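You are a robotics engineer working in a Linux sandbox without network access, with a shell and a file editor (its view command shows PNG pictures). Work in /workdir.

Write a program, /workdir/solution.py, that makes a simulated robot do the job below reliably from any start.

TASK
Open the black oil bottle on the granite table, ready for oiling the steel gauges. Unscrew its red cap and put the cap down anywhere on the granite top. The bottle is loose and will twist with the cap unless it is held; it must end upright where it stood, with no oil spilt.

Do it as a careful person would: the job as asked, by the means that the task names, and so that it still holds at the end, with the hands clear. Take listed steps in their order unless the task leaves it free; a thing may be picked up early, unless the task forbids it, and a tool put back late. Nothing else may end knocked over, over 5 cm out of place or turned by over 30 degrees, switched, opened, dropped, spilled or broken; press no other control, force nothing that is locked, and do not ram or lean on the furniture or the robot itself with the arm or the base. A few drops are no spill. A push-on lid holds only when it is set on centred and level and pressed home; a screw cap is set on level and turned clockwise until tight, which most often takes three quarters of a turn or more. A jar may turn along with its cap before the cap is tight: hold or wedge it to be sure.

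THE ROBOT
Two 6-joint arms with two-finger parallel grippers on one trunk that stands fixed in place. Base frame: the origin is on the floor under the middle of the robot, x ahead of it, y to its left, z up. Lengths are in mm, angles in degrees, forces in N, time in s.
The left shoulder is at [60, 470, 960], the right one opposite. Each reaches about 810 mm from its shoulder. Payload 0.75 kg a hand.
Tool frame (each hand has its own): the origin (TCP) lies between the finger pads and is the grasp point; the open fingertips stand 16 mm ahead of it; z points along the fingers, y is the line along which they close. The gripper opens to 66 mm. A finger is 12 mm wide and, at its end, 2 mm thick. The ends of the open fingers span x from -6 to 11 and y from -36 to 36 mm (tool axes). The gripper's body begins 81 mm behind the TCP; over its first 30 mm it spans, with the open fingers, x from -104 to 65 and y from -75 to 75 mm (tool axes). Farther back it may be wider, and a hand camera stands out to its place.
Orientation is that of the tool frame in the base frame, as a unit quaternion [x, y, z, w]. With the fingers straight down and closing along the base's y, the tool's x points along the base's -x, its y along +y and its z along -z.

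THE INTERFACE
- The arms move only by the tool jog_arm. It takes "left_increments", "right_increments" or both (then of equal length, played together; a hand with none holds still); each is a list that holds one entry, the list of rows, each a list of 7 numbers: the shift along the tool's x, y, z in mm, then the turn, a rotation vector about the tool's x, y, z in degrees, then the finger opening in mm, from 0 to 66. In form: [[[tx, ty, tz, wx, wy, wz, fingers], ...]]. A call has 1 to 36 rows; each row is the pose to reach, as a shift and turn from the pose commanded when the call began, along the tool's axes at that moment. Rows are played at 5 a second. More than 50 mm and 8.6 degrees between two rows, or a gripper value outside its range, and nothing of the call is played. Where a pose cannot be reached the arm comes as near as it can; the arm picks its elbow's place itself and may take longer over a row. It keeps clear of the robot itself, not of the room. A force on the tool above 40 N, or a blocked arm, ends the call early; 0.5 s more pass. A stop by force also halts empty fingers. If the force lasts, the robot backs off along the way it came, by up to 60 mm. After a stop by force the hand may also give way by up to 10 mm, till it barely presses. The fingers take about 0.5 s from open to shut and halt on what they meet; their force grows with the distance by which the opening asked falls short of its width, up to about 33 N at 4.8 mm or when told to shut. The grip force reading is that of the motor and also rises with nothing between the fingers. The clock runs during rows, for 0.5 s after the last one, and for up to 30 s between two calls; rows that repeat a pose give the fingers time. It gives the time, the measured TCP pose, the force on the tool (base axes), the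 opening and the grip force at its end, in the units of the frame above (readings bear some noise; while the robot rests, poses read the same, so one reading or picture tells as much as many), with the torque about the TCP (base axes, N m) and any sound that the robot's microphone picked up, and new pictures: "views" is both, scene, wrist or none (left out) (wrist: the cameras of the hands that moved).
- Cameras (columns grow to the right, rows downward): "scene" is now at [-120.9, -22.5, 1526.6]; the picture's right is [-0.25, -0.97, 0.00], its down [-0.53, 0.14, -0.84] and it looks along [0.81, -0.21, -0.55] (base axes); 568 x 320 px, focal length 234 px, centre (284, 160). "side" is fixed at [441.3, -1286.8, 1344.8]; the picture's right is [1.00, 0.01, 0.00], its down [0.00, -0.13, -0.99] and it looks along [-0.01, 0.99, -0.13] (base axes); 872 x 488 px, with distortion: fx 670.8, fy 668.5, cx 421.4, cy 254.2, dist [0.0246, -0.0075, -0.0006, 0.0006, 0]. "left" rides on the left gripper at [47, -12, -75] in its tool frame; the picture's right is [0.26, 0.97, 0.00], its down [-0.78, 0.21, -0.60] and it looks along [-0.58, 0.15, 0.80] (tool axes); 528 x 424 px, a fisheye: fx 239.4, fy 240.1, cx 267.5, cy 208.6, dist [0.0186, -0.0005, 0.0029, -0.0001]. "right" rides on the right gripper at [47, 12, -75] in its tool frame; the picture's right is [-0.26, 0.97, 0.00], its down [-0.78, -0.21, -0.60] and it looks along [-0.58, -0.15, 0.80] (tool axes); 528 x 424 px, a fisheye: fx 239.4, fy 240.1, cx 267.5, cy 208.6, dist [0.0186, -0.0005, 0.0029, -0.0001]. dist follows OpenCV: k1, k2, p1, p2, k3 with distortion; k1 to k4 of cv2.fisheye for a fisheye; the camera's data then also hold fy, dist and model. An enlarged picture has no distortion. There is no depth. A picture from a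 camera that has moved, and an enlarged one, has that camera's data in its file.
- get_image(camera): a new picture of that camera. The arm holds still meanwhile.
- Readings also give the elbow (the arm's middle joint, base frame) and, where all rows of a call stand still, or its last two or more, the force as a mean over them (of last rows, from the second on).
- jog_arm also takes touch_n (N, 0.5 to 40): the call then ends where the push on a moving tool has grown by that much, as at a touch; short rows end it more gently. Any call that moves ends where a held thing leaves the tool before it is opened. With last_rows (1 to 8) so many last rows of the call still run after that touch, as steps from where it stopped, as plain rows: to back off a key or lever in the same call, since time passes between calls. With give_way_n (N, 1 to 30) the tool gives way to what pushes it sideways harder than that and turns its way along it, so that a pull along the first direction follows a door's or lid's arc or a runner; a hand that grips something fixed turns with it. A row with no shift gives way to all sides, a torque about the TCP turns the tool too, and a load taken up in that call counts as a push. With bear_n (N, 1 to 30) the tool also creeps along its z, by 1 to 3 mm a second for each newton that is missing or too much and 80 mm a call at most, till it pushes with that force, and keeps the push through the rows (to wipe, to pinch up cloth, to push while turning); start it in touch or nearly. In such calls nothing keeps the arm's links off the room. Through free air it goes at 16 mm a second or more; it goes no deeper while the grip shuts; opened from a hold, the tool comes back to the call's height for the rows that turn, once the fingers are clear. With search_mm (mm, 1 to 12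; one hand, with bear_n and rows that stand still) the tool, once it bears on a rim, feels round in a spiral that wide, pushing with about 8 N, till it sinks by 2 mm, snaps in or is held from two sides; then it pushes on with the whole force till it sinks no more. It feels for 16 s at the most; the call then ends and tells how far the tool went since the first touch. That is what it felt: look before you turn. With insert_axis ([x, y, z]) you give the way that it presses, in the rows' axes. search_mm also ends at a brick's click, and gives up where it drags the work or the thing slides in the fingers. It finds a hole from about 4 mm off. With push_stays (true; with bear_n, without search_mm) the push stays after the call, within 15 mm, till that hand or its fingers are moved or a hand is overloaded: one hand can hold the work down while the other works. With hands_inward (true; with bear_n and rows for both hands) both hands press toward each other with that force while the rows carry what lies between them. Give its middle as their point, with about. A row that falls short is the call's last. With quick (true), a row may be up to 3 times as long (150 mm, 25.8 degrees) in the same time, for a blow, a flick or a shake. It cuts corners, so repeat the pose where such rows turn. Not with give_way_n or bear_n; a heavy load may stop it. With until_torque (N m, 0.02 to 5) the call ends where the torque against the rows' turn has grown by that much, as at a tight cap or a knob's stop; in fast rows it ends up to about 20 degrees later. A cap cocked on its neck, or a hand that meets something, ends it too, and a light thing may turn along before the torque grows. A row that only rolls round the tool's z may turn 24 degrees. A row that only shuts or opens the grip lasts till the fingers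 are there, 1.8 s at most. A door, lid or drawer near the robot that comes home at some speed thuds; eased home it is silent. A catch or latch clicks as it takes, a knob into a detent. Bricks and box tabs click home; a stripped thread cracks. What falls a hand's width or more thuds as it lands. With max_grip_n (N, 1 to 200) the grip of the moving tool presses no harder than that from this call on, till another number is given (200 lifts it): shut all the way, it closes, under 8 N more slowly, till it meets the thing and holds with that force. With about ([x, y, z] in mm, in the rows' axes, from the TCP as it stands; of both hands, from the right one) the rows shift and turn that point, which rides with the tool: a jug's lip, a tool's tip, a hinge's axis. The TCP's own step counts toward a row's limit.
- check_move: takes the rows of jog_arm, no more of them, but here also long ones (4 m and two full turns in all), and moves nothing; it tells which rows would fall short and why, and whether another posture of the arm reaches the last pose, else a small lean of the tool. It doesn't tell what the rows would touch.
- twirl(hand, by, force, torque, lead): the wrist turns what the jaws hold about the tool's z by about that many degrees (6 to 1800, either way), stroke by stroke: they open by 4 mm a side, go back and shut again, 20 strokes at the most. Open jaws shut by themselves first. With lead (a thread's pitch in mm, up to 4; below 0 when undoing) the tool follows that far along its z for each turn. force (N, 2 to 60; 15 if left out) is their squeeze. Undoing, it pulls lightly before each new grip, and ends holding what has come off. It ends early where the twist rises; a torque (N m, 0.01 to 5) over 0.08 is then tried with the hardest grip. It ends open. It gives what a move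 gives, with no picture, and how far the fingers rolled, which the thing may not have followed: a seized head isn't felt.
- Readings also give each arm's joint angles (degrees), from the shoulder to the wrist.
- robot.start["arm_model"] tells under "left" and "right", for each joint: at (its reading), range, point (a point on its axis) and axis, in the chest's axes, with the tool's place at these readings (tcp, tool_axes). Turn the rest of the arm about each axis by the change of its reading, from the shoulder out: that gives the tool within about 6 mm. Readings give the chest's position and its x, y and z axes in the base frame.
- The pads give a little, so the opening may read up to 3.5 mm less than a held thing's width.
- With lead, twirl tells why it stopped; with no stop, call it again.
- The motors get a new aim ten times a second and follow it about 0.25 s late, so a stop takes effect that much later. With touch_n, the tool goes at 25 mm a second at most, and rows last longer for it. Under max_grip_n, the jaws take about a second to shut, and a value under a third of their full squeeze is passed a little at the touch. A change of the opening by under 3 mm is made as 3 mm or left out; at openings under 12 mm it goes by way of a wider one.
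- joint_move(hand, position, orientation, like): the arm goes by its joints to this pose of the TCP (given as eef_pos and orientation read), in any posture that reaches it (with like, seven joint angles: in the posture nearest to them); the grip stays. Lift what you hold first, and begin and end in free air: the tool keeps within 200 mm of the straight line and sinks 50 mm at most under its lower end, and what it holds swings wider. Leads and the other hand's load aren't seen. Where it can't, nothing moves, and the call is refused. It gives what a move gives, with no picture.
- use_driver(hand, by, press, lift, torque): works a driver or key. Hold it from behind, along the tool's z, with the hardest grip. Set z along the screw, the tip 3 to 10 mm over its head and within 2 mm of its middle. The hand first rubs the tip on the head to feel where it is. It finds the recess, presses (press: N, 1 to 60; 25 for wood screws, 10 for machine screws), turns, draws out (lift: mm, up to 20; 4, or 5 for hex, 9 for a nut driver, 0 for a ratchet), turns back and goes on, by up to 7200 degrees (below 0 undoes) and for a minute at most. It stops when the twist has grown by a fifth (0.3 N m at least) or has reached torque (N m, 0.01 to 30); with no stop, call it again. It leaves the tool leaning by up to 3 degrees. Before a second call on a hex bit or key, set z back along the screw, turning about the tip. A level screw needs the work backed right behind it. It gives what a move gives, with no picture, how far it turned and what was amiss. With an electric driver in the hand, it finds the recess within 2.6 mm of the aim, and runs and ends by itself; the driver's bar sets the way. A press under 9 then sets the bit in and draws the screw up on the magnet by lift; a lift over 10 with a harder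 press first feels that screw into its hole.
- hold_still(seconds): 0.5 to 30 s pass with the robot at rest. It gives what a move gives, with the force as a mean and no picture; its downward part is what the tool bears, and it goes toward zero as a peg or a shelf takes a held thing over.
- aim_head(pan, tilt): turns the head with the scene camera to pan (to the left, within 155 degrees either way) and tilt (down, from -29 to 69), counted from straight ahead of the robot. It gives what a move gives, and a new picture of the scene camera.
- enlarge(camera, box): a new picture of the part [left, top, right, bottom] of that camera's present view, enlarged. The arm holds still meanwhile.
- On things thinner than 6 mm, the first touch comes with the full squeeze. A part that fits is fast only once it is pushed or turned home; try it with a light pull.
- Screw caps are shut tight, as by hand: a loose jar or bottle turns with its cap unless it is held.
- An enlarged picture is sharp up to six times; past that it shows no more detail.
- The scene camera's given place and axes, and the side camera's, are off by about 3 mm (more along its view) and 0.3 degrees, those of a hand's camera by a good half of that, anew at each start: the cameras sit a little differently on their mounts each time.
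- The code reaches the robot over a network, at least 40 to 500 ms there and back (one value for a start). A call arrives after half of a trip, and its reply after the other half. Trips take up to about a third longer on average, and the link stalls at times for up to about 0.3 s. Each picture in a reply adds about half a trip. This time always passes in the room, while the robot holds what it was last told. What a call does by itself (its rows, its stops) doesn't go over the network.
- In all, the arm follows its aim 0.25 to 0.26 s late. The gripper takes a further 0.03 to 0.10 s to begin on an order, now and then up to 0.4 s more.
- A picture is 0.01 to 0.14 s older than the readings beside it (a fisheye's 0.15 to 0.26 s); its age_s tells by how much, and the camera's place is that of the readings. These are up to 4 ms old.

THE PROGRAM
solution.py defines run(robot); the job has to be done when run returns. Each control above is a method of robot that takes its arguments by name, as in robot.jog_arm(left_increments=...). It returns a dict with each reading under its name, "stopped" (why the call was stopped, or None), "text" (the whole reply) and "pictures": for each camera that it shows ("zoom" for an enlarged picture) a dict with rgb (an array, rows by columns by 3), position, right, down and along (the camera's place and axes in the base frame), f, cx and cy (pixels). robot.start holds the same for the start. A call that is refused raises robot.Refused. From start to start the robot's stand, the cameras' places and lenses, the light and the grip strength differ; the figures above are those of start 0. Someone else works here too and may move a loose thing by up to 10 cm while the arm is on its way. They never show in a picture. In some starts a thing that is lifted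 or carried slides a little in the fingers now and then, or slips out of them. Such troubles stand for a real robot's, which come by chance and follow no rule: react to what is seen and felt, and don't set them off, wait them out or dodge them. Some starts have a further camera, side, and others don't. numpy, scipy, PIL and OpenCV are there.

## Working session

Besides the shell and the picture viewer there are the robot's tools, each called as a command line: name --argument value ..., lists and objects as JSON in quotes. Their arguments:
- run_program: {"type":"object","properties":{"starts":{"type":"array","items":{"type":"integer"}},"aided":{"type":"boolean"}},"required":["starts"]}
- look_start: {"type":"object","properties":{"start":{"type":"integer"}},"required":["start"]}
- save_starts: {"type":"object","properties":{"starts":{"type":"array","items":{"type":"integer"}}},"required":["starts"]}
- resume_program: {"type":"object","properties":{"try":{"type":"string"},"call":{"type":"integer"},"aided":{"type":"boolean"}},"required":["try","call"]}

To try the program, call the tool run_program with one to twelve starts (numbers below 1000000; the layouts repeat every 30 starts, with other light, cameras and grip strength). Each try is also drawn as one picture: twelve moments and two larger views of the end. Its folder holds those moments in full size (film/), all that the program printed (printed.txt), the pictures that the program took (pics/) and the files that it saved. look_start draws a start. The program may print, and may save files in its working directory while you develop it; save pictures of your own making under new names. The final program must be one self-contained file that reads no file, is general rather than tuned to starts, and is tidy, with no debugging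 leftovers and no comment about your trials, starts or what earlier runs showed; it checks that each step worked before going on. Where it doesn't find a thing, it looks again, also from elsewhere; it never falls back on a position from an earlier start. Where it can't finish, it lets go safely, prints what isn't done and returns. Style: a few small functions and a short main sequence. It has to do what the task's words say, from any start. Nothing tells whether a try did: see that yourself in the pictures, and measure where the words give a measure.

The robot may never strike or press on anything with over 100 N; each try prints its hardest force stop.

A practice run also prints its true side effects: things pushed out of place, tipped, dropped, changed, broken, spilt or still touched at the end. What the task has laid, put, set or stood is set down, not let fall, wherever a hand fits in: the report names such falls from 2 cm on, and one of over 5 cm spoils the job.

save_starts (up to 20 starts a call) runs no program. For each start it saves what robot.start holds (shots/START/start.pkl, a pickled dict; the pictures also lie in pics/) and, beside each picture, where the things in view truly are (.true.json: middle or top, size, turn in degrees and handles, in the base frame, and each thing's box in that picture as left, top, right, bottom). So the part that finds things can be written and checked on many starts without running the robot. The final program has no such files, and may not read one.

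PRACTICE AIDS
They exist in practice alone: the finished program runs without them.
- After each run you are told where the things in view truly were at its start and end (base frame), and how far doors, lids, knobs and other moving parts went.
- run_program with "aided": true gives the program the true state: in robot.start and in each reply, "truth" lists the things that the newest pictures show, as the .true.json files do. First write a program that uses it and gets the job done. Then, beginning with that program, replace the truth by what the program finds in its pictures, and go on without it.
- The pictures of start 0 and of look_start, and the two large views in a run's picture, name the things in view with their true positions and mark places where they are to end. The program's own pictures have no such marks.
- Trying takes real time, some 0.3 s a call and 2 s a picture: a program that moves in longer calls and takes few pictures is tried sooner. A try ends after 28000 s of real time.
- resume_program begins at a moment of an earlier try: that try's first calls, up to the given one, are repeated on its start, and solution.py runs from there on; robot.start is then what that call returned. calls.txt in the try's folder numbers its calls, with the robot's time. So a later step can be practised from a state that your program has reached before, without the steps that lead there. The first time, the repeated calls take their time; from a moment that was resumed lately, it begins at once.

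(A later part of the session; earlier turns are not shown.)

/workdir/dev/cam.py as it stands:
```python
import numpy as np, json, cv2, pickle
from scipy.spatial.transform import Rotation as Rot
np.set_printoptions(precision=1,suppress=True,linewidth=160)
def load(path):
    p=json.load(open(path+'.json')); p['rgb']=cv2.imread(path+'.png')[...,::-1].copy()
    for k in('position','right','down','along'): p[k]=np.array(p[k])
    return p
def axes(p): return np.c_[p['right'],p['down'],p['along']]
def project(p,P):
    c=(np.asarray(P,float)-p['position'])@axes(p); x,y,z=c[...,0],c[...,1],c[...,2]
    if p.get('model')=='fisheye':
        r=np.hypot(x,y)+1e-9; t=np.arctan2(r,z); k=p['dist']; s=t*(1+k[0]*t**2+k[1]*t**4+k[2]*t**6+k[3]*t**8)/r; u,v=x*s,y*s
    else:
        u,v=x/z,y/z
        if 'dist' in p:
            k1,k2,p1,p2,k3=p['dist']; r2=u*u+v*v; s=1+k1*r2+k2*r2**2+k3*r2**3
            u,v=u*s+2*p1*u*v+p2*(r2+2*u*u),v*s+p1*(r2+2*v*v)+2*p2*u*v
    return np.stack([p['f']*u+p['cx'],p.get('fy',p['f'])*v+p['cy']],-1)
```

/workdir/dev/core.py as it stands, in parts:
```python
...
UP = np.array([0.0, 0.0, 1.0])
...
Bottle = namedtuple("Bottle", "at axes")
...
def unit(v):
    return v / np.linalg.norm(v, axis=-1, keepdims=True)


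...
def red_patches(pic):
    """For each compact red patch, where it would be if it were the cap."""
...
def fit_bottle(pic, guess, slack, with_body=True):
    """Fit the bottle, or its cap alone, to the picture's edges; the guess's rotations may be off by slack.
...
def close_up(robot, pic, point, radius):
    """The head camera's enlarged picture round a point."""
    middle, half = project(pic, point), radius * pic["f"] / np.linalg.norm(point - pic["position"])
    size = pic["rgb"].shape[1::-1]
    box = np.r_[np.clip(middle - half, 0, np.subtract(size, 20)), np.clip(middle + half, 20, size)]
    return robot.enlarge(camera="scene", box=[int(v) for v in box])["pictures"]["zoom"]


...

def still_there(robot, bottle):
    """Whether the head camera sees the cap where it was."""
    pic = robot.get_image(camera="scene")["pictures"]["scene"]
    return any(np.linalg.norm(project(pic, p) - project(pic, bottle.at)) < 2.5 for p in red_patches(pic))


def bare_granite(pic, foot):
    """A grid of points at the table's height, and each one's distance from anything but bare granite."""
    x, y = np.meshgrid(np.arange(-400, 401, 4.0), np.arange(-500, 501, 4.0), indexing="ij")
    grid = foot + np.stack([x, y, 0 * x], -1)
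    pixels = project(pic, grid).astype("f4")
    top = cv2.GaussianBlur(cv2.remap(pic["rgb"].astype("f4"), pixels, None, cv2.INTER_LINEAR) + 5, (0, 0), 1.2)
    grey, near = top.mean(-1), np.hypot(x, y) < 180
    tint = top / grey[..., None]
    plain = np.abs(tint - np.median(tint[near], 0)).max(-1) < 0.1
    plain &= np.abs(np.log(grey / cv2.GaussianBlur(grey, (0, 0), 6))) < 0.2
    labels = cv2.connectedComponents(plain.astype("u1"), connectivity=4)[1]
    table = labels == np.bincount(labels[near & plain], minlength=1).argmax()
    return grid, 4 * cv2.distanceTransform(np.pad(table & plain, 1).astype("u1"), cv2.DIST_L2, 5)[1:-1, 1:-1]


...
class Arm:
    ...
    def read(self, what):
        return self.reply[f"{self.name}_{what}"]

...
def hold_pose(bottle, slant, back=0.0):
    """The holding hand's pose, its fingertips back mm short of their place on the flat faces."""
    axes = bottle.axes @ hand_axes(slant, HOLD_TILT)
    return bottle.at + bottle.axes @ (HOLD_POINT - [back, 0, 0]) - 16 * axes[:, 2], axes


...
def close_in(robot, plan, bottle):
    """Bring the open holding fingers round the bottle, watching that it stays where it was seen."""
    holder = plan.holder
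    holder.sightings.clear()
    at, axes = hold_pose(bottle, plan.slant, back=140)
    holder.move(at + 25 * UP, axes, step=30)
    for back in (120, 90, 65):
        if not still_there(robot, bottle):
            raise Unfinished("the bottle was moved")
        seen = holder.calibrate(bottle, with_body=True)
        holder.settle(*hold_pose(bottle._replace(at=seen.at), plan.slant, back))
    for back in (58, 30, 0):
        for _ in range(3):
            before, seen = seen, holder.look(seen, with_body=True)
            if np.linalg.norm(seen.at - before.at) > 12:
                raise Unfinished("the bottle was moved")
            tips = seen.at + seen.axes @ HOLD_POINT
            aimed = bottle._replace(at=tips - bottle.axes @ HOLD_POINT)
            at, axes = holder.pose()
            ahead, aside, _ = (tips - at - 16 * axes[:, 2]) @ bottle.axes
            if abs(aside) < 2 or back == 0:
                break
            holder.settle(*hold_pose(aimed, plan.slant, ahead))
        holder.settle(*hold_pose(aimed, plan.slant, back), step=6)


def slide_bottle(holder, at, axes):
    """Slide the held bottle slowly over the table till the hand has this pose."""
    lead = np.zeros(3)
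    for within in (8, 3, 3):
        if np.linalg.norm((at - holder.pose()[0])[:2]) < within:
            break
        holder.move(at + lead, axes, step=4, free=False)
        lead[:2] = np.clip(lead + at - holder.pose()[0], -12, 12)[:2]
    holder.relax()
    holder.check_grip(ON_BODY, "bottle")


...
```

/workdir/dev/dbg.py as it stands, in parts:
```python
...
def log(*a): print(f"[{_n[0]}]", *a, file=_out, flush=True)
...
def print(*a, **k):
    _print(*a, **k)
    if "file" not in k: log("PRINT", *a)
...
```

```bash
cd /workdir/dev && for d in ../runs/016_*; do echo $d $(grep DROP $d/dbg.txt | cut -c1-16) $(awk '/DROP/{f=1} f' $d/dbg.txt | awk '/CAP/{print l; print $0; exit} /lid/{l=$0}' | sed 's/.*lid//') "| end" $(grep -o "('lid[^)]*)" $d/dbg.txt | tail -1); done; awk '/CAP/{f=1} f' ../runs/016_start1/dbg.txt | cut -c1-150 | head -50
```

```text
../runs/016_start0 [80] DROP 0.2497 | end ('lid', [248.0, 284.0, 852.0], -55.0, 80)
../runs/016_start1 [87] DROP 0.3852 ', [534.0, 191.0, 891.0], -58.0, 0)] [114] CAP [548.6 190.8 889.3] [-0. -0. 1.] | end ('lid', [579.0, 329.0, 891.0], -43.0, 0)
../runs/016_start11 [100] DROP 0.491 ', [500.0, 183.0, 891.0], -88.0, 0)] [126] CAP [509.7 187.6 884.9] [-0. 0. 1.] | end ('lid', [576.0, 322.0, 891.0], -70.0, 0)
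../runs/016_start2 [106] DROP 0.693 ', [497.0, 214.0, 891.0], -170.0, 180)] [132] CAP [507.7 221.7 893.7] [-0. -0. 1.] | end ('lid', [583.0, 348.0, 891.0], -153.0, 180)
../runs/016_start3 [86] DROP 0.2742 ', [473.0, 210.0, 891.0], -91.0, 0)] [114] CAP [473. 212.2 902.5] [-0. -0. 1.] | end ('lid', [521.0, 352.0, 891.0], -70.0, 0)
../runs/016_start4 [80] DROP 0.4280 ', [570.0, 181.0, 891.0], -102.0, 0)] [105] CAP [583. 179.1 894.9] [-0. -0. 1.] | end ('lid', [518.0, 304.0, 891.0], -95.0, 0)
../runs/016_start5 [93] DROP 0.3389 ', [541.0, 138.0, 891.0], -80.0, 0)] [119] CAP [551. 140.7 886.7] [-0. 0. 1.] | end ('lid', [528.0, 272.0, 891.0], -70.0, 0)
../runs/016_start6 [87] DROP 0.5957 ', [511.0, 211.0, 891.0], -155.0, 180)] [112] CAP [517.7 218.5 889.9] [-0. -0. 1.] | end ('lid', [477.0, 347.0, 891.0], -143.0, 180)
../runs/016_start7 [83] DROP 0.4250 ', [632.0, 156.0, 891.0], -138.0, 180)] [109] CAP [633.2 156.5 892.9] [-0. -0. 1.] | end ('lid', [632.0, 156.0, 891.0], -138.0, 180)
../runs/016_start8 [96] DROP 0.6588 ', [497.0, 194.0, 891.0], -170.0, 180)] [122] CAP [504.1 196.5 885.8] [-0. -0. 1.] | end ('lid', [576.0, 331.0, 891.0], -154.0, 180)
[114] CAP [548.6 190.8 889.3] [-0. -0.  1.]
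[115] SPOT [584.4 331.1 878.3]
[116]   TRUTH [('sli', [580.0, 53.0, 991.0], 3.0, 0), ('lid', [534.0, 191.0, 891.0], -58.0, 0)]
[116]    go l [463.9 231.6 997.9] [-30.3  47.1  -0.3] F [1.3, 0.3, 7.7] op 66.0 err [-3.1 -5.9  4.9] 17
[117]    go l [463.5 232.3 993. ] [-31.   47.6   0.5] F [0.5, -0.4, 4.9] op 66.0 err [-3.4 -5.2 -0. ] 1
[118]    go l [463.6 237.5 990.7] [-29.7  48.6  -0.5] F [-9.4, 5.2, -1.0] op 66.0 err [-3.4  0.  -2.3] 1
[119]    go l [466.9 237.1 993.1] [-29.9  47.7   0.2] F [-8.4, 5.7, 0.9] op 66.0 err [-0.  -0.4  0.1] 1
[120]    fit at [541.4 185.9 893.1] rot [-0.3 -0.9 -0.1] 0.00 1.00
[121]    go l [488.2 215.1 959.3] [-29.9  47.8  -0.1] F [-10.6, 7.9, 0.6] op 66.0 err [-0.7 -0.8 -0.5] 3
[122]    fit at [540.5 186.7 890.6] rot [-0.6 -0.9 -0.1] 0.00 0.98
[123]    go l [509.1 201.8 927.3] [-30.   47.9  -0. ] F [-10.9, 7.6, 1.5] op 66.0 err [-2.2 -1.6 -0.3] 3
[124]    fit at [539.9 186.9 888.5] rot [-0.7 -1.1 -0.1] 0.00 0.97
[125]    go l [538.1 183.8 893.8] [-30.2  47.9  -0. ] F [-12.3, 7.8, 2.9] op 66.0 err [-1.9 -3.1 -0.7] 8
[126]   TRUTH [('sli', [580.0, 53.0, 991.0], 3.0, 0), ('lid', [533.0, 189.0, 891.0], -57.0, 0)]
[126]   grip l [539.8 184.2 894.4] [-29.9  47.7  -0. ] F [-9.1, 6.7, 1.5] op 37.7 33.3 t 226.1 [ 31.3  21.  104.   -3.1  10.9   8.7]
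[127]   TRUTH [('sli', [580.0, 53.0, 991.0], 3.0, 0), ('lid', [534.0, 192.0, 943.0], -57.0, 1)]
[127]    go l [541.1 187.6 947.1] [-29.6  47.8   0.2] F [-0.1, 0.4, -9.7] op 37.7 err [ 1.2  0.7 -1.4] 10
[128]   TRUTH [('sli', [580.0, 53.0, 991.0], 3.0, 0), ('lid', [553.0, 257.0, 947.0], -56.0, 0)]
[128]    go l [560.  253.8 953.1] [-29.8  47.8  -0.4] F [12.7, -6.4, -4.8] op 37.7 err [-1.4 -0.8  1. ] 6
[129]   TRUTH [('sli', [580.0, 53.0, 991.0], 3.0, 0), ('lid', [577.0, 330.0, 927.0], -42.0, 2)]
[129]    go l [585.2 328.7 931.7] [-15.   49.5  -0.4] F [-3.0, 0.6, 3.7] op 37.7 err [ 0.8 -2.4 -2.6] 6
[130]   TRUTH [('sli', [580.0, 53.0, 991.0], 3.0, 0), ('lid', [577.0, 331.0, 914.0], -42.0, 2)]
[130]    go l [584.2 330.1 917.2] [-14.9  49.4  -0.4] F [3.2, -0.1, 5.6] op 37.7 err [-0.3 -1.   0.9] 3
[131]   TRUTH [('sli', [580.0, 53.0, 991.0], 3.0, 0), ('lid', [577.0, 332.0, 902.0], -42.0, 1)]
[131]    push l [584.7 330.3 905.6] [-14.8  49.3  -0.3] F [3.8, -0.6, 7.4] op 37.7 err [0.5 0.2 0.5] 5
[132]   TRUTH [('sli', [580.0, 53.0, 991.0], 3.0, 0), ('lid', [576.0, 331.0, 897.0], -42.0, 2)]
[132]    push l [583.6 329.5 899.4] [-14.8  49.3  -0.7] F [2.2, -1.1, 6.6] op 37.7 err [-0.6 -0.6  0.3] 3
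[133]   TRUTH [('sli', [580.0, 53.0, 991.0], 3.0, 0), ('lid', [576.0, 330.0, 891.0], -42.0, 1)]
[133]    push l [584.3 328.7 894.7] [-15.   49.1  -0.8] F [1.1, -1.0, 7.1] op 37.7 err [ 0.1 -1.4  1.6] 3
[134]   TRUTH [('sli', [580.0, 53.0, 991.0], 3.0, 0), ('lid', [578.0, 330.0, 891.0], -42.0, 1)]
[134]    push l [586.  329.4 893.8] [-15.1  48.3  -0.5] F [1.5, -1.1, 10.8] op 37.7 err [ 1.8 -0.8  6.7] 3
[135]   TRUTH [('sli', [580.0, 53.0, 991.0], 3.0, 0), ('lid', [578.0, 330.0, 891.0], -42.0, 0)]
[135]    push l [586.9 329.2 894.2] [-15.   47.6  -0.3] F [-12.0, 4.2, 12.3] op 37.7 err [ 2.7 -0.9 13. ] 5
[136]   TRUTH [('sli', [580.0, 53.0, 991.0], 3.0, 0), ('lid', [579.0, 330.0, 891.0], -42.0, 0)]
[137]   TRUTH [('sli', [580.0, 53.0, 991.0], 3.0, 0), ('lid', [579.0, 329.0, 891.0], -43.0, 0)]
[137]   grip l [586.6 328.1 894.2] [-15.   47.6  -0.4] F [-1.0, -0.5, -1.9] op 65.8 0.0 t 247.5 [ 15.2  19.  107.5   1.8   9.3   3.3]
[138]    go l [564.5 337.  953.1] [-14.6  47.6  -0.2] F [14.9, -3.6, -3.7] op 65.8 err [ 0.6  2.5 -1.9] 11
[139]    go l [ 296.8  476.2 1162.9] [ 1.4 88.8  0.7] F [0.8, -1.4, -8.6] op 65.8 err [-3.2  6.2  2.7] 13
[139] LETGO
[141]    fit at [579. 324. 894.] rot [ 0.2 -0.3  0. ] 0.00 1.00
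[141] CAP [593.5 330.5 889.3] [-0. -0.  1.]
[143] INPLACE True
[143]    final at [ 593.9   50.3 1087.9] rot [-0.   0.   3.7] 0.91
```

View /workdir/runs/016_start7/film.png

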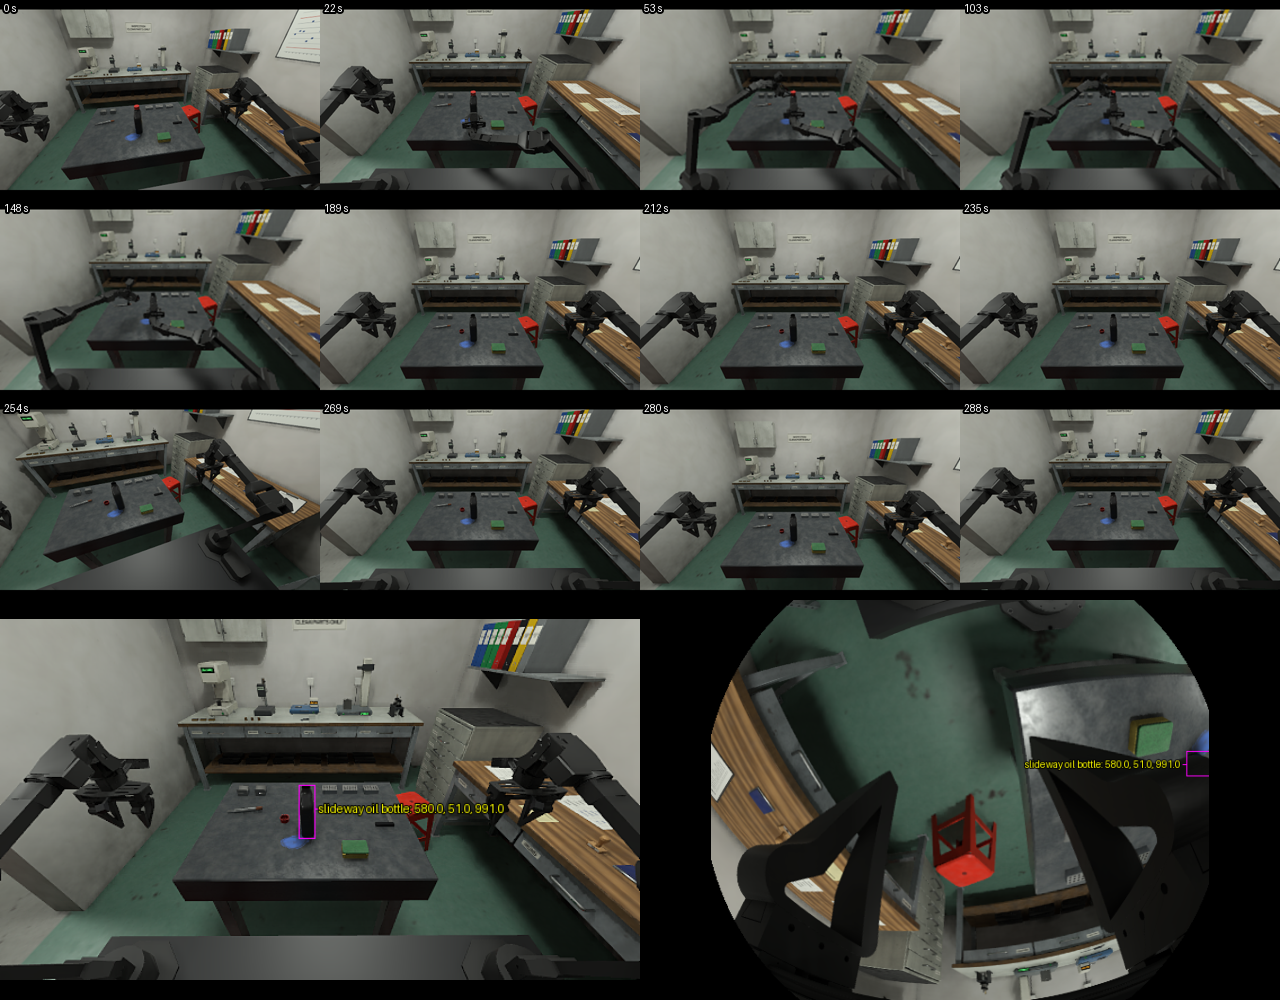

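```bash
cd /workdir/dev && python - <<'EOF'
s=open('core.py').read()
def rep(a,b):
    global s
    assert s.count(a)==1,(s.count(a),a)
    s=s.replace(a,b)
rep("hold_pose(bottle, plan.slant, back=140)","hold_pose(bottle, plan.slant, back=170)")
rep("for back in (120, 90, 65):","for back in (130, 95, 65):")
rep("for within in (8, 3, 3):","for within in (5, 3, 3):")
open('core.py','w').write(s)
EOF
cat > test_stale.py <<'EOF'


# ======== development test: the first sighting is stale, as if the bottle had been moved since
_find = find_bottle; _stale = []
def find_bottle(robot):
    b = _find(robot)
    if _stale: return b
    _stale.append(1)
    st = robot.start["head pan, tilt"]
    rng = np.random.default_rng(int(abs(st[0]) * 1000 + st[1] * 10))
    a = rng.uniform(-np.pi, np.pi) * rng.choice([0.3, 1]); d = rng.choice([15, 30, 60, 100, 100])
    shift = d * np.array([np.cos(a), np.sin(a), 0]); log("STALE", shift)
    return b._replace(at=b.at + shift)
EOF
cat core.py dbg.py test_stale.py > ../solution.py
```

```text
(no output)
```

run_program --starts '[40,42,43,44,45,46,48,49,60,61,63,66]' --aided true

```text
start 40: the program ran to its end; ended at 192 s after 112 calls; force stops 0; side effects: none; picture: runs/017_start40/film.png
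truly, at the start (base frame, mm): slideway oil bottle middle [580.0, 50.0, 991.0], turned 0.0 degrees
truly, at the end (base frame, mm): slideway oil bottle middle [581.0, 52.0, 991.0], turned 2.0 degrees
Starting afresh: the bottle was moved

start 42: the program ran to its end; ended at 177 s after 105 calls; force stops 0; side effects: none; picture: runs/017_start42/film.png
truly, at the start (base frame, mm): slideway oil bottle middle [580.0, 50.0, 991.0], turned 0.0 degrees
truly, at the end (base frame, mm): slideway oil bottle middle [581.0, 52.0, 991.0], turned 3.0 degrees
Starting afresh: the bottle was moved

start 43: the program ran to its end; ended at 201 s after 132 calls; force stops 0; side effects: none; picture: runs/017_start43/film.png
truly, at the start (base frame, mm): slideway oil bottle middle [580.0, 0.0, 991.0], turned 0.0 degrees; sponge middle [450.0, -180.0, 896.0]; try square middle [650.0, -330.0, 884.0], turned -90.0 degrees
truly, at the end (base frame, mm): slideway oil bottle middle [581.0, 1.0, 991.0], turned 0.0 degrees; sponge middle [450.0, -180.0, 896.0]; try square middle [650.0, -330.0, 884.0], turned -90.0 degrees
Starting afresh: the bottle was moved

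start 44: the program ran to its end; ended at 194 s after 123 calls; force stops 0; side effects: none; picture: runs/017_start44/film.png
truly, at the start (base frame, mm): slideway oil bottle middle [580.0, 0.0, 991.0], turned 0.0 degrees; sponge middle [450.0, -180.0, 896.0]; try square middle [650.0, -330.0, 884.0], turned -90.0 degrees
truly, at the end (base frame, mm): slideway oil bottle middle [576.0, 3.0, 991.0], turned 1.0 degrees; sponge middle [450.0, -180.0, 896.0]; try square middle [650.0, -330.0, 884.0], turned -90.0 degrees
Starting afresh: the bottle was moved

start 45: the program ran to its end; ended at 225 s after 135 calls; force stops 0; side effects: none; picture: runs/017_start45/film.png
truly, at the start (base frame, mm): slideway oil bottle middle [580.0, 0.0, 991.0], turned 0.0 degrees; sponge middle [450.0, -180.0, 896.0]; try square middle [650.0, -330.0, 884.0], turned -90.0 degrees
truly, at the end (base frame, mm): slideway oil bottle middle [576.0, 3.0, 991.0], turned 1.0 degrees; sponge middle [450.0, -180.0, 896.0]; try square middle [650.0, -330.0, 884.0], turned -90.0 degrees
Starting afresh: the bottle was moved

start 46: the program ran to its end; ended at 192 s after 124 calls; force stops 0; side effects: none; picture: runs/017_start46/film.png
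truly, at the start (base frame, mm): slideway oil bottle middle [580.0, 0.0, 991.0], turned 0.0 degrees; sponge middle [450.0, -180.0, 896.0]; try square middle [650.0, -330.0, 884.0], turned -90.0 degrees
truly, at the end (base frame, mm): slideway oil bottle middle [581.0, 2.0, 991.0], turned 0.0 degrees; sponge middle [450.0, -180.0, 896.0]; try square middle [650.0, -330.0, 884.0], turned -90.0 degrees
Starting afresh: the bottle was moved

start 48: the program ran to its end; ended at 198 s after 136 calls; force stops 0; side effects: none; picture: runs/017_start48/film.png
truly, at the start (base frame, mm): slideway oil bottle middle [580.0, 0.0, 991.0], turned 0.0 degrees; sponge middle [450.0, -180.0, 896.0]; try square middle [650.0, -330.0, 884.0], turned -90.0 degrees
truly, at the end (base frame, mm): slideway oil bottle middle [580.0, 0.0, 991.0], turned 0.0 degrees; sponge middle [450.0, -180.0, 896.0]; try square middle [650.0, -330.0, 884.0], turned -90.0 degrees
Starting afresh: the bottle was moved

start 49: the program ran to its end; ended at 196 s after 124 calls; force stops 0; side effects: none; picture: runs/017_start49/film.png
truly, at the start (base frame, mm): slideway oil bottle middle [580.0, 0.0, 991.0], turned 0.0 degrees; sponge middle [450.0, -180.0, 896.0]; try square middle [650.0, -330.0, 884.0], turned -90.0 degrees
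truly, at the end (base frame, mm): slideway oil bottle middle [586.0, 7.0, 991.0], turned 3.0 degrees; sponge middle [450.0, -180.0, 896.0]; lid middle [558.0, 240.0, 891.0], turned -81.0 degrees

start 60: the program ran to its end; ended at 200 s after 109 calls; force stops 0; side effects: none; picture: runs/017_start60/film.png
truly, at the start (base frame, mm): slideway oil bottle middle [530.0, 50.0, 991.0], turned 0.0 degrees; try square middle [600.0, -280.0, 884.0], turned -90.0 degrees; sponge middle [400.0, -130.0, 896.0]
truly, at the end (base frame, mm): slideway oil bottle middle [528.0, 54.0, 991.0], turned 1.0 degrees; lid middle [535.0, 262.0, 891.0], turned -79.0 degrees; try square middle [600.0, -280.0, 884.0], turned -90.0 degrees; sponge middle [400.0, -130.0, 896.0]
Starting afresh: the bottle was moved

start 61: the program ran to its end; ended at 247 s after 120 calls; force stops 0; side effects: none; picture: runs/017_start61/film.png
truly, at the start (base frame, mm): slideway oil bottle middle [580.0, 50.0, 991.0], turned 0.0 degrees; lid middle [580.0, 50.0, 1095.0], turned 0.0 degrees
truly, at the end (base frame, mm): slideway oil bottle middle [579.0, 53.0, 991.0], turned 3.0 degrees
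Starting afresh: the bottle was moved

start 63: the program ran to its end; ended at 188 s after 109 calls; force stops 0; side effects: none; picture: runs/017_start63/film.png
truly, at the start (base frame, mm): slideway oil bottle middle [530.0, 50.0, 991.0], turned 0.0 degrees; try square middle [600.0, -280.0, 884.0], turned -90.0 degrees; sponge middle [400.0, -130.0, 896.0]
truly, at the end (base frame, mm): slideway oil bottle middle [529.0, 52.0, 991.0], turned 0.0 degrees; lid middle [543.0, 264.0, 891.0], turned -73.0 degrees; try square middle [600.0, -280.0, 884.0], turned -90.0 degrees; sponge middle [400.0, -130.0, 896.0]
Starting afresh: the bottle was moved

start 66: the program ran to its end; ended at 162 s after 99 calls; force stops 0; side effects: none; picture: runs/017_start66/film.png
truly, at the start (base frame, mm): slideway oil bottle middle [530.0, 50.0, 991.0], turned 0.0 degrees; try square middle [600.0, -280.0, 884.0], turned -90.0 degrees; sponge middle [400.0, -130.0, 896.0]
truly, at the end (base frame, mm): slideway oil bottle middle [527.0, 57.0, 991.0], turned 1.0 degrees; lid middle [520.0, 255.0, 891.0], turned -73.0 degrees; try square middle [600.0, -280.0, 884.0], turned -90.0 degrees; sponge middle [400.0, -130.0, 896.0]
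```

```bash
cd /workdir/dev && python stats.py 017 | cut -c1-235; grep -h STALE ../runs/017*/dbg.txt | tr '\n' ' '; echo; awk 'length>120{print FILENAME": "FNR": "length}' core.py; python -m pyflakes core.py 2>&1 | head
```

```text
017_start40 F 36 33 elbow 47.3 40.8 dz [0.8, 2.6, 1.9, 2.0, 1.7, 11.5] | bottle tilt 1 yaw 2.0 span [2. 2. 1.] score 0.83 lid [603.0, 252.0, 891.0] tilt 0  Starting afresh: the bottle was moved 
017_start42 F 35 29 elbow 47.5 43.2 dz [1.9, 2.4, 1.3, -0.2, 1.6, 10.6] | bottle tilt 1 yaw 3.0 span [3. 2. 1.] score 0.85 lid [593.0, 242.0, 891.0] tilt 0  Starting afresh: the bottle was moved 
017_start43 F 35 25 elbow 47.2 59.7 dz [0.3, 1.1, -0.9, -0.5, -0.2, -0.5, 0.9, 12.1] | bottle tilt 1 yaw 0 span [3. 2. 1.] score 0.83 lid [564.0, 212.0, 891.0] tilt 0  Starting afresh: the bottle was moved 
017_start44 F 31 23 elbow 47.9 58.9 dz [2.0, 0.8, 1.2, 2.1, 1.2, 0.0, 1.4, 11.1] | bottle tilt 1 yaw 1.0 span [4. 6. 1.] score 0.88 lid [574.0, 209.0, 891.0] tilt 0  Starting afresh: the bottle was moved 
017_start45 F 33 23 elbow 50.0 60.6 dz [1.6, 0.6, 1.2, 1.6, -0.2, 0.8, -0.1, 13.3] | bottle tilt 0 yaw 1.0 span [5. 4. 1.] score 0.84 lid [583.0, 200.0, 891.0] tilt 0  Starting afresh: the bottle was moved 
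017_start46 F 35 26 elbow 42.7 57.5 dz [2.3, 1.7, 2.8, 2.3, 2.2, 1.7, 9.8] | bottle tilt 1 yaw 1.0 span [2. 2. 1.] score 0.83 lid [573.0, 219.0, 891.0] tilt 0  Starting afresh: the bottle was moved 
017_start48 F 34 21 elbow 45.4 59.3 dz [1.2, 2.3, 1.7, 0.9, 1.8, 0.6, 1.7, 9.9] | bottle tilt 1 yaw 0 span [1. 1. 1.] score 0.79 lid [577.0, 212.0, 891.0] tilt 0  Starting afresh: the bottle was moved 
017_start49 F 31 26 elbow 57.4 62.4 dz [-2.1, -1.3, -2.7, -1.8, -0.6, -1.6, 10.2] | bottle tilt 1 yaw 3.0 span [23. 28.  1.] score 0.06 lid [558.0, 240.0, 891.0] tilt 0 
017_start60 F 28 28 elbow 54.6 50.1 dz [0.4, 0.0, 0.8, 0.2, 1.5, 10.8] | bottle tilt 0 yaw 1.0 span [3. 5. 1.] score 0.87 lid [535.0, 262.0, 891.0] tilt 0  Starting afresh: the bottle was moved 
017_start61 F 31 30 elbow 52.9 40.1 dz [0.7, 0.8, -0.4, -0.2, 0.6, 0.7, 15.0] | bottle tilt 1 yaw 3.0 span [2. 4. 1.] score 0.84 lid [602.0, 252.0, 891.0] tilt 0  Starting afresh: the bottle was moved 
017_start63 F 31 31 elbow 50.9 51.4 dz [1.7, -0.5, 0.8, 0.9, 0.0, 11.3] | bottle tilt 0 yaw 0 span [2. 2. 1.] score 0.26 lid [543.0, 264.0, 891.0] tilt 0  Starting afresh: the bottle was moved 
017_start66 F 28 32 elbow 58.7 49.6 dz [0.6, -1.0, -0.3, 0.0, -0.5, 12.0] | bottle tilt 1 yaw 1.0 span [4. 7. 1.] score 0.85 lid [520.0, 255.0, 891.0] tilt 0 
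[4] STALE [-29.9   2.9   0. ] [4] STALE [-14.5  58.2   0. ] [4] STALE [82.6 56.4  0. ] [4] STALE [  9.2 -11.9   0. ] [4] STALE [ 98.2 -19.    0. ] [4] STALE [59.8 -4.6  0. ] [4] STALE [23.6 18.6  0. ] [5] STALE [29.2  6.8  0. ] [4] STALE [-99.1  13.4   0. ] [4] STALE [-16.8  24.8   0. ] [5] STALE [79.8 60.3  0. ] [4] STALE [15.   0.2  0. ] 
python3.13: No module named pyflakes
```

```bash
cd /workdir/dev && awk '/grip r/{f=1} f' ../runs/017_start49/dbg.txt | grep -E "TRUTH|push r|grip r" | cut -c1-140 | awk 'NR<4 || NR%4==0' | head -24
```

```text
[28]   grip r [587.4  -3.8 977.1] [ 4.   5.1 -0.1] F [-2.7, 0.5, 3.1] op 54.6 29.2 t 31.4 [ 58.2  49.7  62.4 -97.3  55.  114.5]
[29]   TRUTH [('sli', [571.0, 18.0, 992.0], 0.0, 1), ('lid', [571.0, 20.0, 1096.0], 0.0, 1)]
[29]    push r [573.5   9.3 977.5] [ 3.2  4.9 -0.1] F [-3.9, -14.6, 3.0] op 54.6 err [ 6.2 -6.9  0.4] 8
[30]   TRUTH [('sli', [566.0, 25.0, 992.0], 0.0, 1), ('lid', [565.0, 26.0, 1096.0], 0.0, 1)]
[47]   TRUTH [('sli', [566.0, 25.0, 992.0], 0.0, 0), ('lid', [566.0, 25.0, 1096.0], 41.0, 0)]
[60]   TRUTH [('sli', [565.0, 26.0, 992.0], 1.0, 0), ('lid', [565.0, 25.0, 1097.0], 82.0, 1)]
[64]   TRUTH [('sli', [565.0, 27.0, 992.0], 1.0, 0), ('lid', [565.0, 26.0, 1096.0], 82.0, 0)]
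[75]   TRUTH [('sli', [565.0, 27.0, 992.0], 1.0, 0), ('lid', [565.0, 27.0, 1097.0], 124.0, 0)]
[81]   TRUTH [('sli', [565.0, 26.0, 992.0], 1.0, 0), ('lid', [565.0, 25.0, 1097.0], 164.0, 0)]
[87]   TRUTH [('sli', [565.0, 27.0, 992.0], 1.0, 0), ('lid', [564.0, 26.0, 1098.0], -155.0, 0)]
[95]   TRUTH [('sli', [564.0, 27.0, 992.0], 1.0, 0), ('lid', [564.0, 27.0, 1098.0], -114.0, 0)]
[101]   TRUTH [('sli', [564.0, 28.0, 991.0], 1.0, 0), ('lid', [561.0, 24.0, 1121.0], -73.0, 0)]
[105]   TRUTH [('sli', [564.0, 28.0, 991.0], 1.0, 0), ('lid', [564.0, 232.0, 924.0], -76.0, 24)]
[109]   TRUTH [('sli', [564.0, 28.0, 992.0], 1.0, 0), ('lid', [566.0, 234.0, 900.0], -76.0, 24)]
[113]   TRUTH [('sli', [564.0, 28.0, 991.0], 1.0, 0), ('lid', [558.0, 240.0, 891.0], -81.0, 0)]
[116]    push r [586.8  -3.6 977.5] [5.1 5.1 0.3] F [9.3, 21.8, -5.4] op 54.3 err [-6.   8.   0.4] 5
```

```bash
cd /workdir/dev && head -24 ../runs/017_start49/dbg.txt | cut -c1-150; tail -14 ../runs/017_start49/dbg.txt | cut -c1-150; echo; head -8 ../runs/017_start63/dbg.txt | cut -c1-150
```

```text
[1]   TRUTH [('sli', [580.0, 0.0, 991.0], 0.0, 0)]
[1]    go l [ 295.9  470.1 1165.6] [-0.  88.7 -0.2] F [3.9, -0.9, -4.6] op 66.0 err [-4.1  0.1  5.6] 1
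[2]    go r [ 295.1 -471.3 1167.6] [ 0.1 88.6 -0.4] F [2.2, -1.3, -6.2] op 66.0 err [-4.9 -1.3  7.6] 1
[4]    fit at [  80.9  139.2 1197.4] rot [-0.  -0.  35.4] 0.06 0.14
[5]    fit at [ 589.     1.4 1092.2] rot [ 0. -0. -0.] 0.93 1.00
[5] FOUND at [ 589.     1.4 1092.2] rot [ 0.  0. -0.]
[5] STALE [29.2  6.8  0. ]
[5] PLAN hold right 4.0 [-20.  20.   0.]
[6]   TRUTH [('sli', [580.0, 0.0, 991.0], 0.0, 0), ('lid', [580.0, 0.0, 1095.0], 0.0, 0)]
[6]    go r [ 418.7    6.3 1001.5] [ 4.   4.8 -0. ] F [-4.4, -16.9, 2.6] op 66.0 err [ 0.3 -0.8  0.8] 21
[8]    fit at [ 579.4   -2.8 1088.4] rot [1.9 1.8 1.6] 1.00 0.91
[8]   cal right [-4.3  3.1 -5.  -3.1 -4.3 -2.6] at [ 617.7    7.7 1092.2] rot [0.1 0.5 2.7]
[9]    go r [458.1   7.2 976. ] [ 3.9  5.  -0.3] F [1.2, 0.9, 4.2] op 66.0 err [0.3 0.6 0.4] 3
[11]    fit at [ 614.9    7.5 1088.4] rot [-0.1 -0.3  0.7] 0.98 0.91
[11]   cal right [-4.4  2.9 -5.3 -2.7 -4.7 -3.2] at [ 616.6    7.8 1090.2] rot [-0.  -0.1  0.7]
[12]    go r [493.3   6.5 974.1] [ 4.   4.9 -0. ] F [-7.5, -16.6, 3.1] op 66.0 err [ 1.7 -0.2  0.4] 4
[14]    fit at [ 617.6    3.6 1091.6] rot [-0.2  0.2  1.4] 0.91 0.90
[14]   cal right [-4.2  3.4 -6.5 -1.9 -4.4 -4.2] at [ 617.8    5.1 1092.1] rot [-0.2  0.3  1.1]
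[15]    go r [523.1   3.9 977. ] [4.  5.1 0.4] F [-9.3, -16.3, 2.8] op 66.0 err [ 0.2 -0.1  1.6] 4
[16]    fit at [ 616.     1.9 1092. ] rot [-0.2 -0.1  1.1] 0.96 0.89
[17]    go r [521.7   1.8 969.3] [ 4.1  5.5 -0.4] F [5.4, 12.8, -2.5] op 66.0 err [-1.4  1.7 -6. ] 1
[18]    go r [522.7  -0.5 967.9] [ 4.   5.5 -0.4] F [5.8, 12.6, -5.3] op 66.0 err [-0.4 -0.7 -7.4] 1
[19]    go r [523.9  -0.  970.8] [ 4.2  5.  -0.7] F [-0.4, -0.2, -6.8] op 66.0 err [ 0.8 -0.2 -4.6] 1
[20]    go r [522.8   1.4 972.1] [ 4.   5.2 -0.3] F [-0.4, -0.4, -8.1] op 66.0 err [-0.3  1.2 -3.3] 1
[114]    go l [ 296.7  468.6 1164.5] [-0.4 88.2 -0.4] F [1.2, 0.3, -9.9] op 65.7 err [-3.3 -1.4  4.5] 14
[114] LETGO
[115]   TRUTH [('sli', [581.0, 14.0, 992.0], 3.0, 0), ('lid', [558.0, 240.0, 891.0], -81.0, 0)]
[115]    push r [581.9   4.  977.4] [4.9 5.2 0.2] F [9.9, 23.5, -6.2] op 54.3 err [-5.5  7.8  0.3] 7
[116]   TRUTH [('sli', [586.0, 7.0, 992.0], 3.0, 0), ('lid', [558.0, 240.0, 891.0], -81.0, 0)]
[116]    push r [586.8  -3.6 977.5] [5.1 5.1 0.3] F [9.3, 21.8, -5.4] op 54.3 err [-6.   8.   0.4] 5
[118]   TRUTH [('sli', [586.0, 7.0, 991.0], 3.0, 0), ('lid', [558.0, 240.0, 891.0], -81.0, 0)]
[118]   grip r [586.8  -3.4 977.1] [5.1 5.2 0.3] F [-2.6, -6.2, -1.2] op 66.0 0.0 t 182.9 [ 58.   48.9  63.9 -98.4  53.8 116. ]
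[119]    go r [487.8  -2.9 991.9] [5.3 5.2 0.6] F [9.6, 18.1, -5.6] op 66.0 err [-0.5  0.5 -0.2] 17
[120]    go r [ 296.1 -467.1 1162.9] [-0.3 89.   0.5] F [-8.8, 1.3, -10.8] op 66.0 err [-3.9  2.9  2.9] 22
[122]    fit at [557.9 241.1 895.6] rot [ 0.2 -0.4  0. ] 0.00 1.00
[122] CAP [576.4 247.2 887.8] [-0. -0.  1.]
[124] INPLACE True
[124]    final at [ 598.8    9.1 1090.1] rot [-0.  0.  3.] 0.91

[1]   TRUTH [('sli', [530.0, 50.0, 991.0], 0.0, 0)]
[1]    go l [ 297.   469.8 1167.3] [ 0.1 88.6 -0.1] F [2.4, -1.4, -7.3] op 66.1 err [-3.1 -0.3  7.4] 1
[2]    go r [ 297.4 -470.2 1166.2] [-0.  88.6 -0.2] F [2.5, -0.5, -10.3] op 66.1 err [-2.7 -0.3  6.3] 1
[4]    fit at [ -16.3  107.7 1324.9] rot [-0.   0.  -2.2] 0.26 0.13
[5]    fit at [ 519.9   52.3 1099.4] rot [-0.  -0.   1.5] 0.85 1.00
[5] FOUND at [ 519.9   52.3 1099.4] rot [0.  0.  1.5]
[5] STALE [79.8 60.3  0. ]
[5] PLAN hold left -0.0 [-80. -60.   0.]
```

```bash
cd /workdir/dev && cat > t14.py <<'EOF'
import cam, core as C, numpy as np, glob, re
for d in sorted(glob.glob('/workdir/runs/01[1567]*')):
    t=open(d+'/dbg.txt').read()
    m=re.search(r'FOUND at \[([^\]]*)\]',t); at=np.array([float(x) for x in m[1].split()])
    fs=sorted(f for f in glob.glob(d+'/pics/*_scene.png') if '/000_' not in f)[:4]
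    out=[]
    for f in fs:
        p=cam.load(f[:-4]); px=C.project(p,at)
        e=min((C.project(p,q)-px for q in C.red_patches(p)),key=np.linalg.norm)
        out.append(str(e.round(1)))
    print(d[14:],p['position'].round(),round(p['f']),'px/30mm',(C.project(p,at+[30,0,0])-px).round(1),*out)
EOF
python t14.py | cut -c1-150 | awk 'NR%2==1 || /start49/'
```

```text
011_start18 [-119.   -0. 1524.] 255 px/30mm [-0.  -4.8] [ 0.1 -0.5] [ 0.1 -0.5] [ 0.1 -0.4] [ 0.1 -0.4]
011_start22 [-119.   -0. 1524.] 215 px/30mm [ 0. -4.] [ 0.2 -0.6] [ 0.3 -0.8] [ 0.1 -0.8] [-0.1 -0.8]
011_start36 [-119.   -0. 1524.] 262 px/30mm [ 0.5 -5.3] [ 0.1 -0. ] [-0.1 -0.2] [ 0.1 -0. ] [ 0.1 -0. ]
011_start38 [-119.    0. 1524.] 208 px/30mm [-0.1 -3.9] [ 0.1 -0.8] [-0.1 -1.1] [ 0.1 -1.1] [ 0.1 -1.1]
011_start41 [-119.    0. 1524.] 205 px/30mm [-0.  -3.8] [-0.  -0.7] [-0.2 -0.7] [-0.2 -0.7] [-0.2 -1. ]
011_start53 [-119.   -0. 1524.] 230 px/30mm [-0.  -4.3] [ 0.  -0.1] [-0.1 -0.1] [-0.1 -0.1] [-0.  -0.1]
015_start0 [-119.    0. 1524.] 234 px/30mm [ 0.5 -4.8] [-0.2 -0.3] [-0.2 -0.3] [-0.1 -0.3] [-0.1 -0.3]
015_start11 [-119.   -0. 1524.] 209 px/30mm [ 0.  -3.9] [ 0.1 -0.5] [-0.2 -0.6] [ 0.  -0.5] [-0.  -0.7]
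015_start3 [-119.   -0. 1524.] 194 px/30mm [ 0.4 -4.1] [-0.4 -0.6] [-0.4 -0.7] [-0.4 -0.8] [-0.5 -1.2]
015_start5 [-119.   -0. 1524.] 215 px/30mm [ 0. -4.] [-0.1 -0.7] [ 0.  -0.8] [-0.1 -0.7] [-0.2 -0.8]
015_start7 [-119.   -0. 1524.] 196 px/30mm [ 0.4 -3.7] [-0.2 -2. ] [-0.1 -0.9] [ 0.1 -0.8] [-0.1 -1.9]
016_start0 [-119.    0. 1524.] 234 px/30mm [ 0.5 -4.8] [-0.1 -0.3] [-0.2 -0.3] [-0.1 -0.3] [-0.1 -0.3]
016_start11 [-119.   -0. 1524.] 209 px/30mm [ 0.  -3.9] [ 0.1 -0.5] [-0.2 -0.6] [-0.1 -0.7] [ 0.1 -0.5]
016_start3 [-119.    0. 1524.] 194 px/30mm [ 0.4 -4.1] [-0.2 -0.6] [-0.1 -0.4] [-0.2 -0.9] [-0.1 -0.8]
016_start5 [-119.   -0. 1524.] 215 px/30mm [ 0. -4.] [-0.1 -0.7] [ 0.  -0.8] [-0.1 -0.7] [-0.2 -0.8]
016_start7 [-119.    0. 1524.] 196 px/30mm [ 0.4 -3.7] [-0.2 -2.1] [-0.1 -0.8] [-0.1 -0.9] [-0.3 -0.5]
017_start40 [-119.    0. 1524.] 214 px/30mm [ 0.4 -4. ] [ 0.1 -0.4] [ 0.1 -0.4] [-0.  -0.6] [-0.1 -0.3]
017_start43 [-119.    0. 1524.] 222 px/30mm [ 0.  -4.1] [-0.3 -0.6] [-0.  -0.7] [-0.1 -0.7] [-0.  -0.5]
017_start45 [-119.   -0. 1524.] 204 px/30mm [ 0.  -3.7] [ 0.2 -1. ] [-0.1 -1.2] [-0.1 -1.2] [ 0.  -2.1]
017_start48 [-119.   -0. 1524.] 239 px/30mm [-0.  -4.4] [-0.1 -0.5] [-0.  -0.5] [ 0.  -0.9] [ 0.1 -0.5]
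017_start49 [-119.    0. 1524.] 195 px/30mm [ 0.  -3.6] [ 0. -2.] [ 0.1 -2. ] [ 0.1 -2. ] [ 0. -2.]
017_start60 [-119.    0. 1524.] 209 px/30mm [ 0.4 -4.2] [-0.4 -2.1] [-0.4 -0.6] [-0.5 -0.8] [-0.5 -1. ]
017_start63 [-119.   -0. 1524.] 258 px/30mm [ 0.5 -5.4] [-0.1 -0. ] [-0.1 -0.1] [-0.1 -0. ] [-0.4 -0.2]
```

```bash
cd /workdir/dev && python - <<'EOF'
s=open('core.py').read()
i=s.index('def still_there('); j=s.index('def bare_granite(')
s=s[:i]+'''def still_there(robot, bottle):
    """Whether the head camera sees the cap on the same line of sight as before."""
    zoom = close_up(robot, robot.get_image(camera="scene")["pictures"]["scene"], bottle.at - 100 * UP, 160)
    seen, _, share = fit_bottle(zoom, bottle, [1] * 3, with_body=False)
    return share > 0.5 and np.linalg.norm(np.cross(seen.at - bottle.at, unit(seen.at - zoom["position"]))) < 6


'''+s[j:]
open('core.py','w').write(s)
EOF
cat > t15.py <<'EOF'
import cam, core as C, numpy as np, glob, re
rows=[]
for d in sorted(glob.glob('/workdir/runs/01[1567]*')):
    t=open(d+'/dbg.txt').read()
    m=re.search(r'\[(\d+)\] FOUND at \[([^\]]*)\]',t); at=np.array([float(x) for x in m[2].split()])
    z=cam.load(sorted(glob.glob(d+'/pics/*_zoom.png'))[int(m[1])-4][:-4]); r=[]
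    for sh in ([0,0,0],[15,0,0],[-15,0,0],[0,8,0],[30,0,0],[-30,0,0],[0,60,0],[100,0,0]):
        b=C.Bottle(at+sh,np.eye(3)); seen,_,share=C.fit_bottle(z,b,[1]*3,False)
        r.append((share,np.linalg.norm(np.cross(seen.at-b.at,C.unit(seen.at-z['position'])))))
    rows.append(r)
R=np.array(rows); print('unmoved: least share',R[:,0,0].min().round(2),'largest distance',R[:,0,1].max().round(1)); print('passed as unmoved',((R[...,0]>.5)&(R[...,1]<6)).sum(0),'of',len(R))
EOF
python t15.py
```

```text
unmoved: least share 1.0 largest distance 0.4
passed as unmoved [44  0  0  0  0  0  0  0] of 44
```

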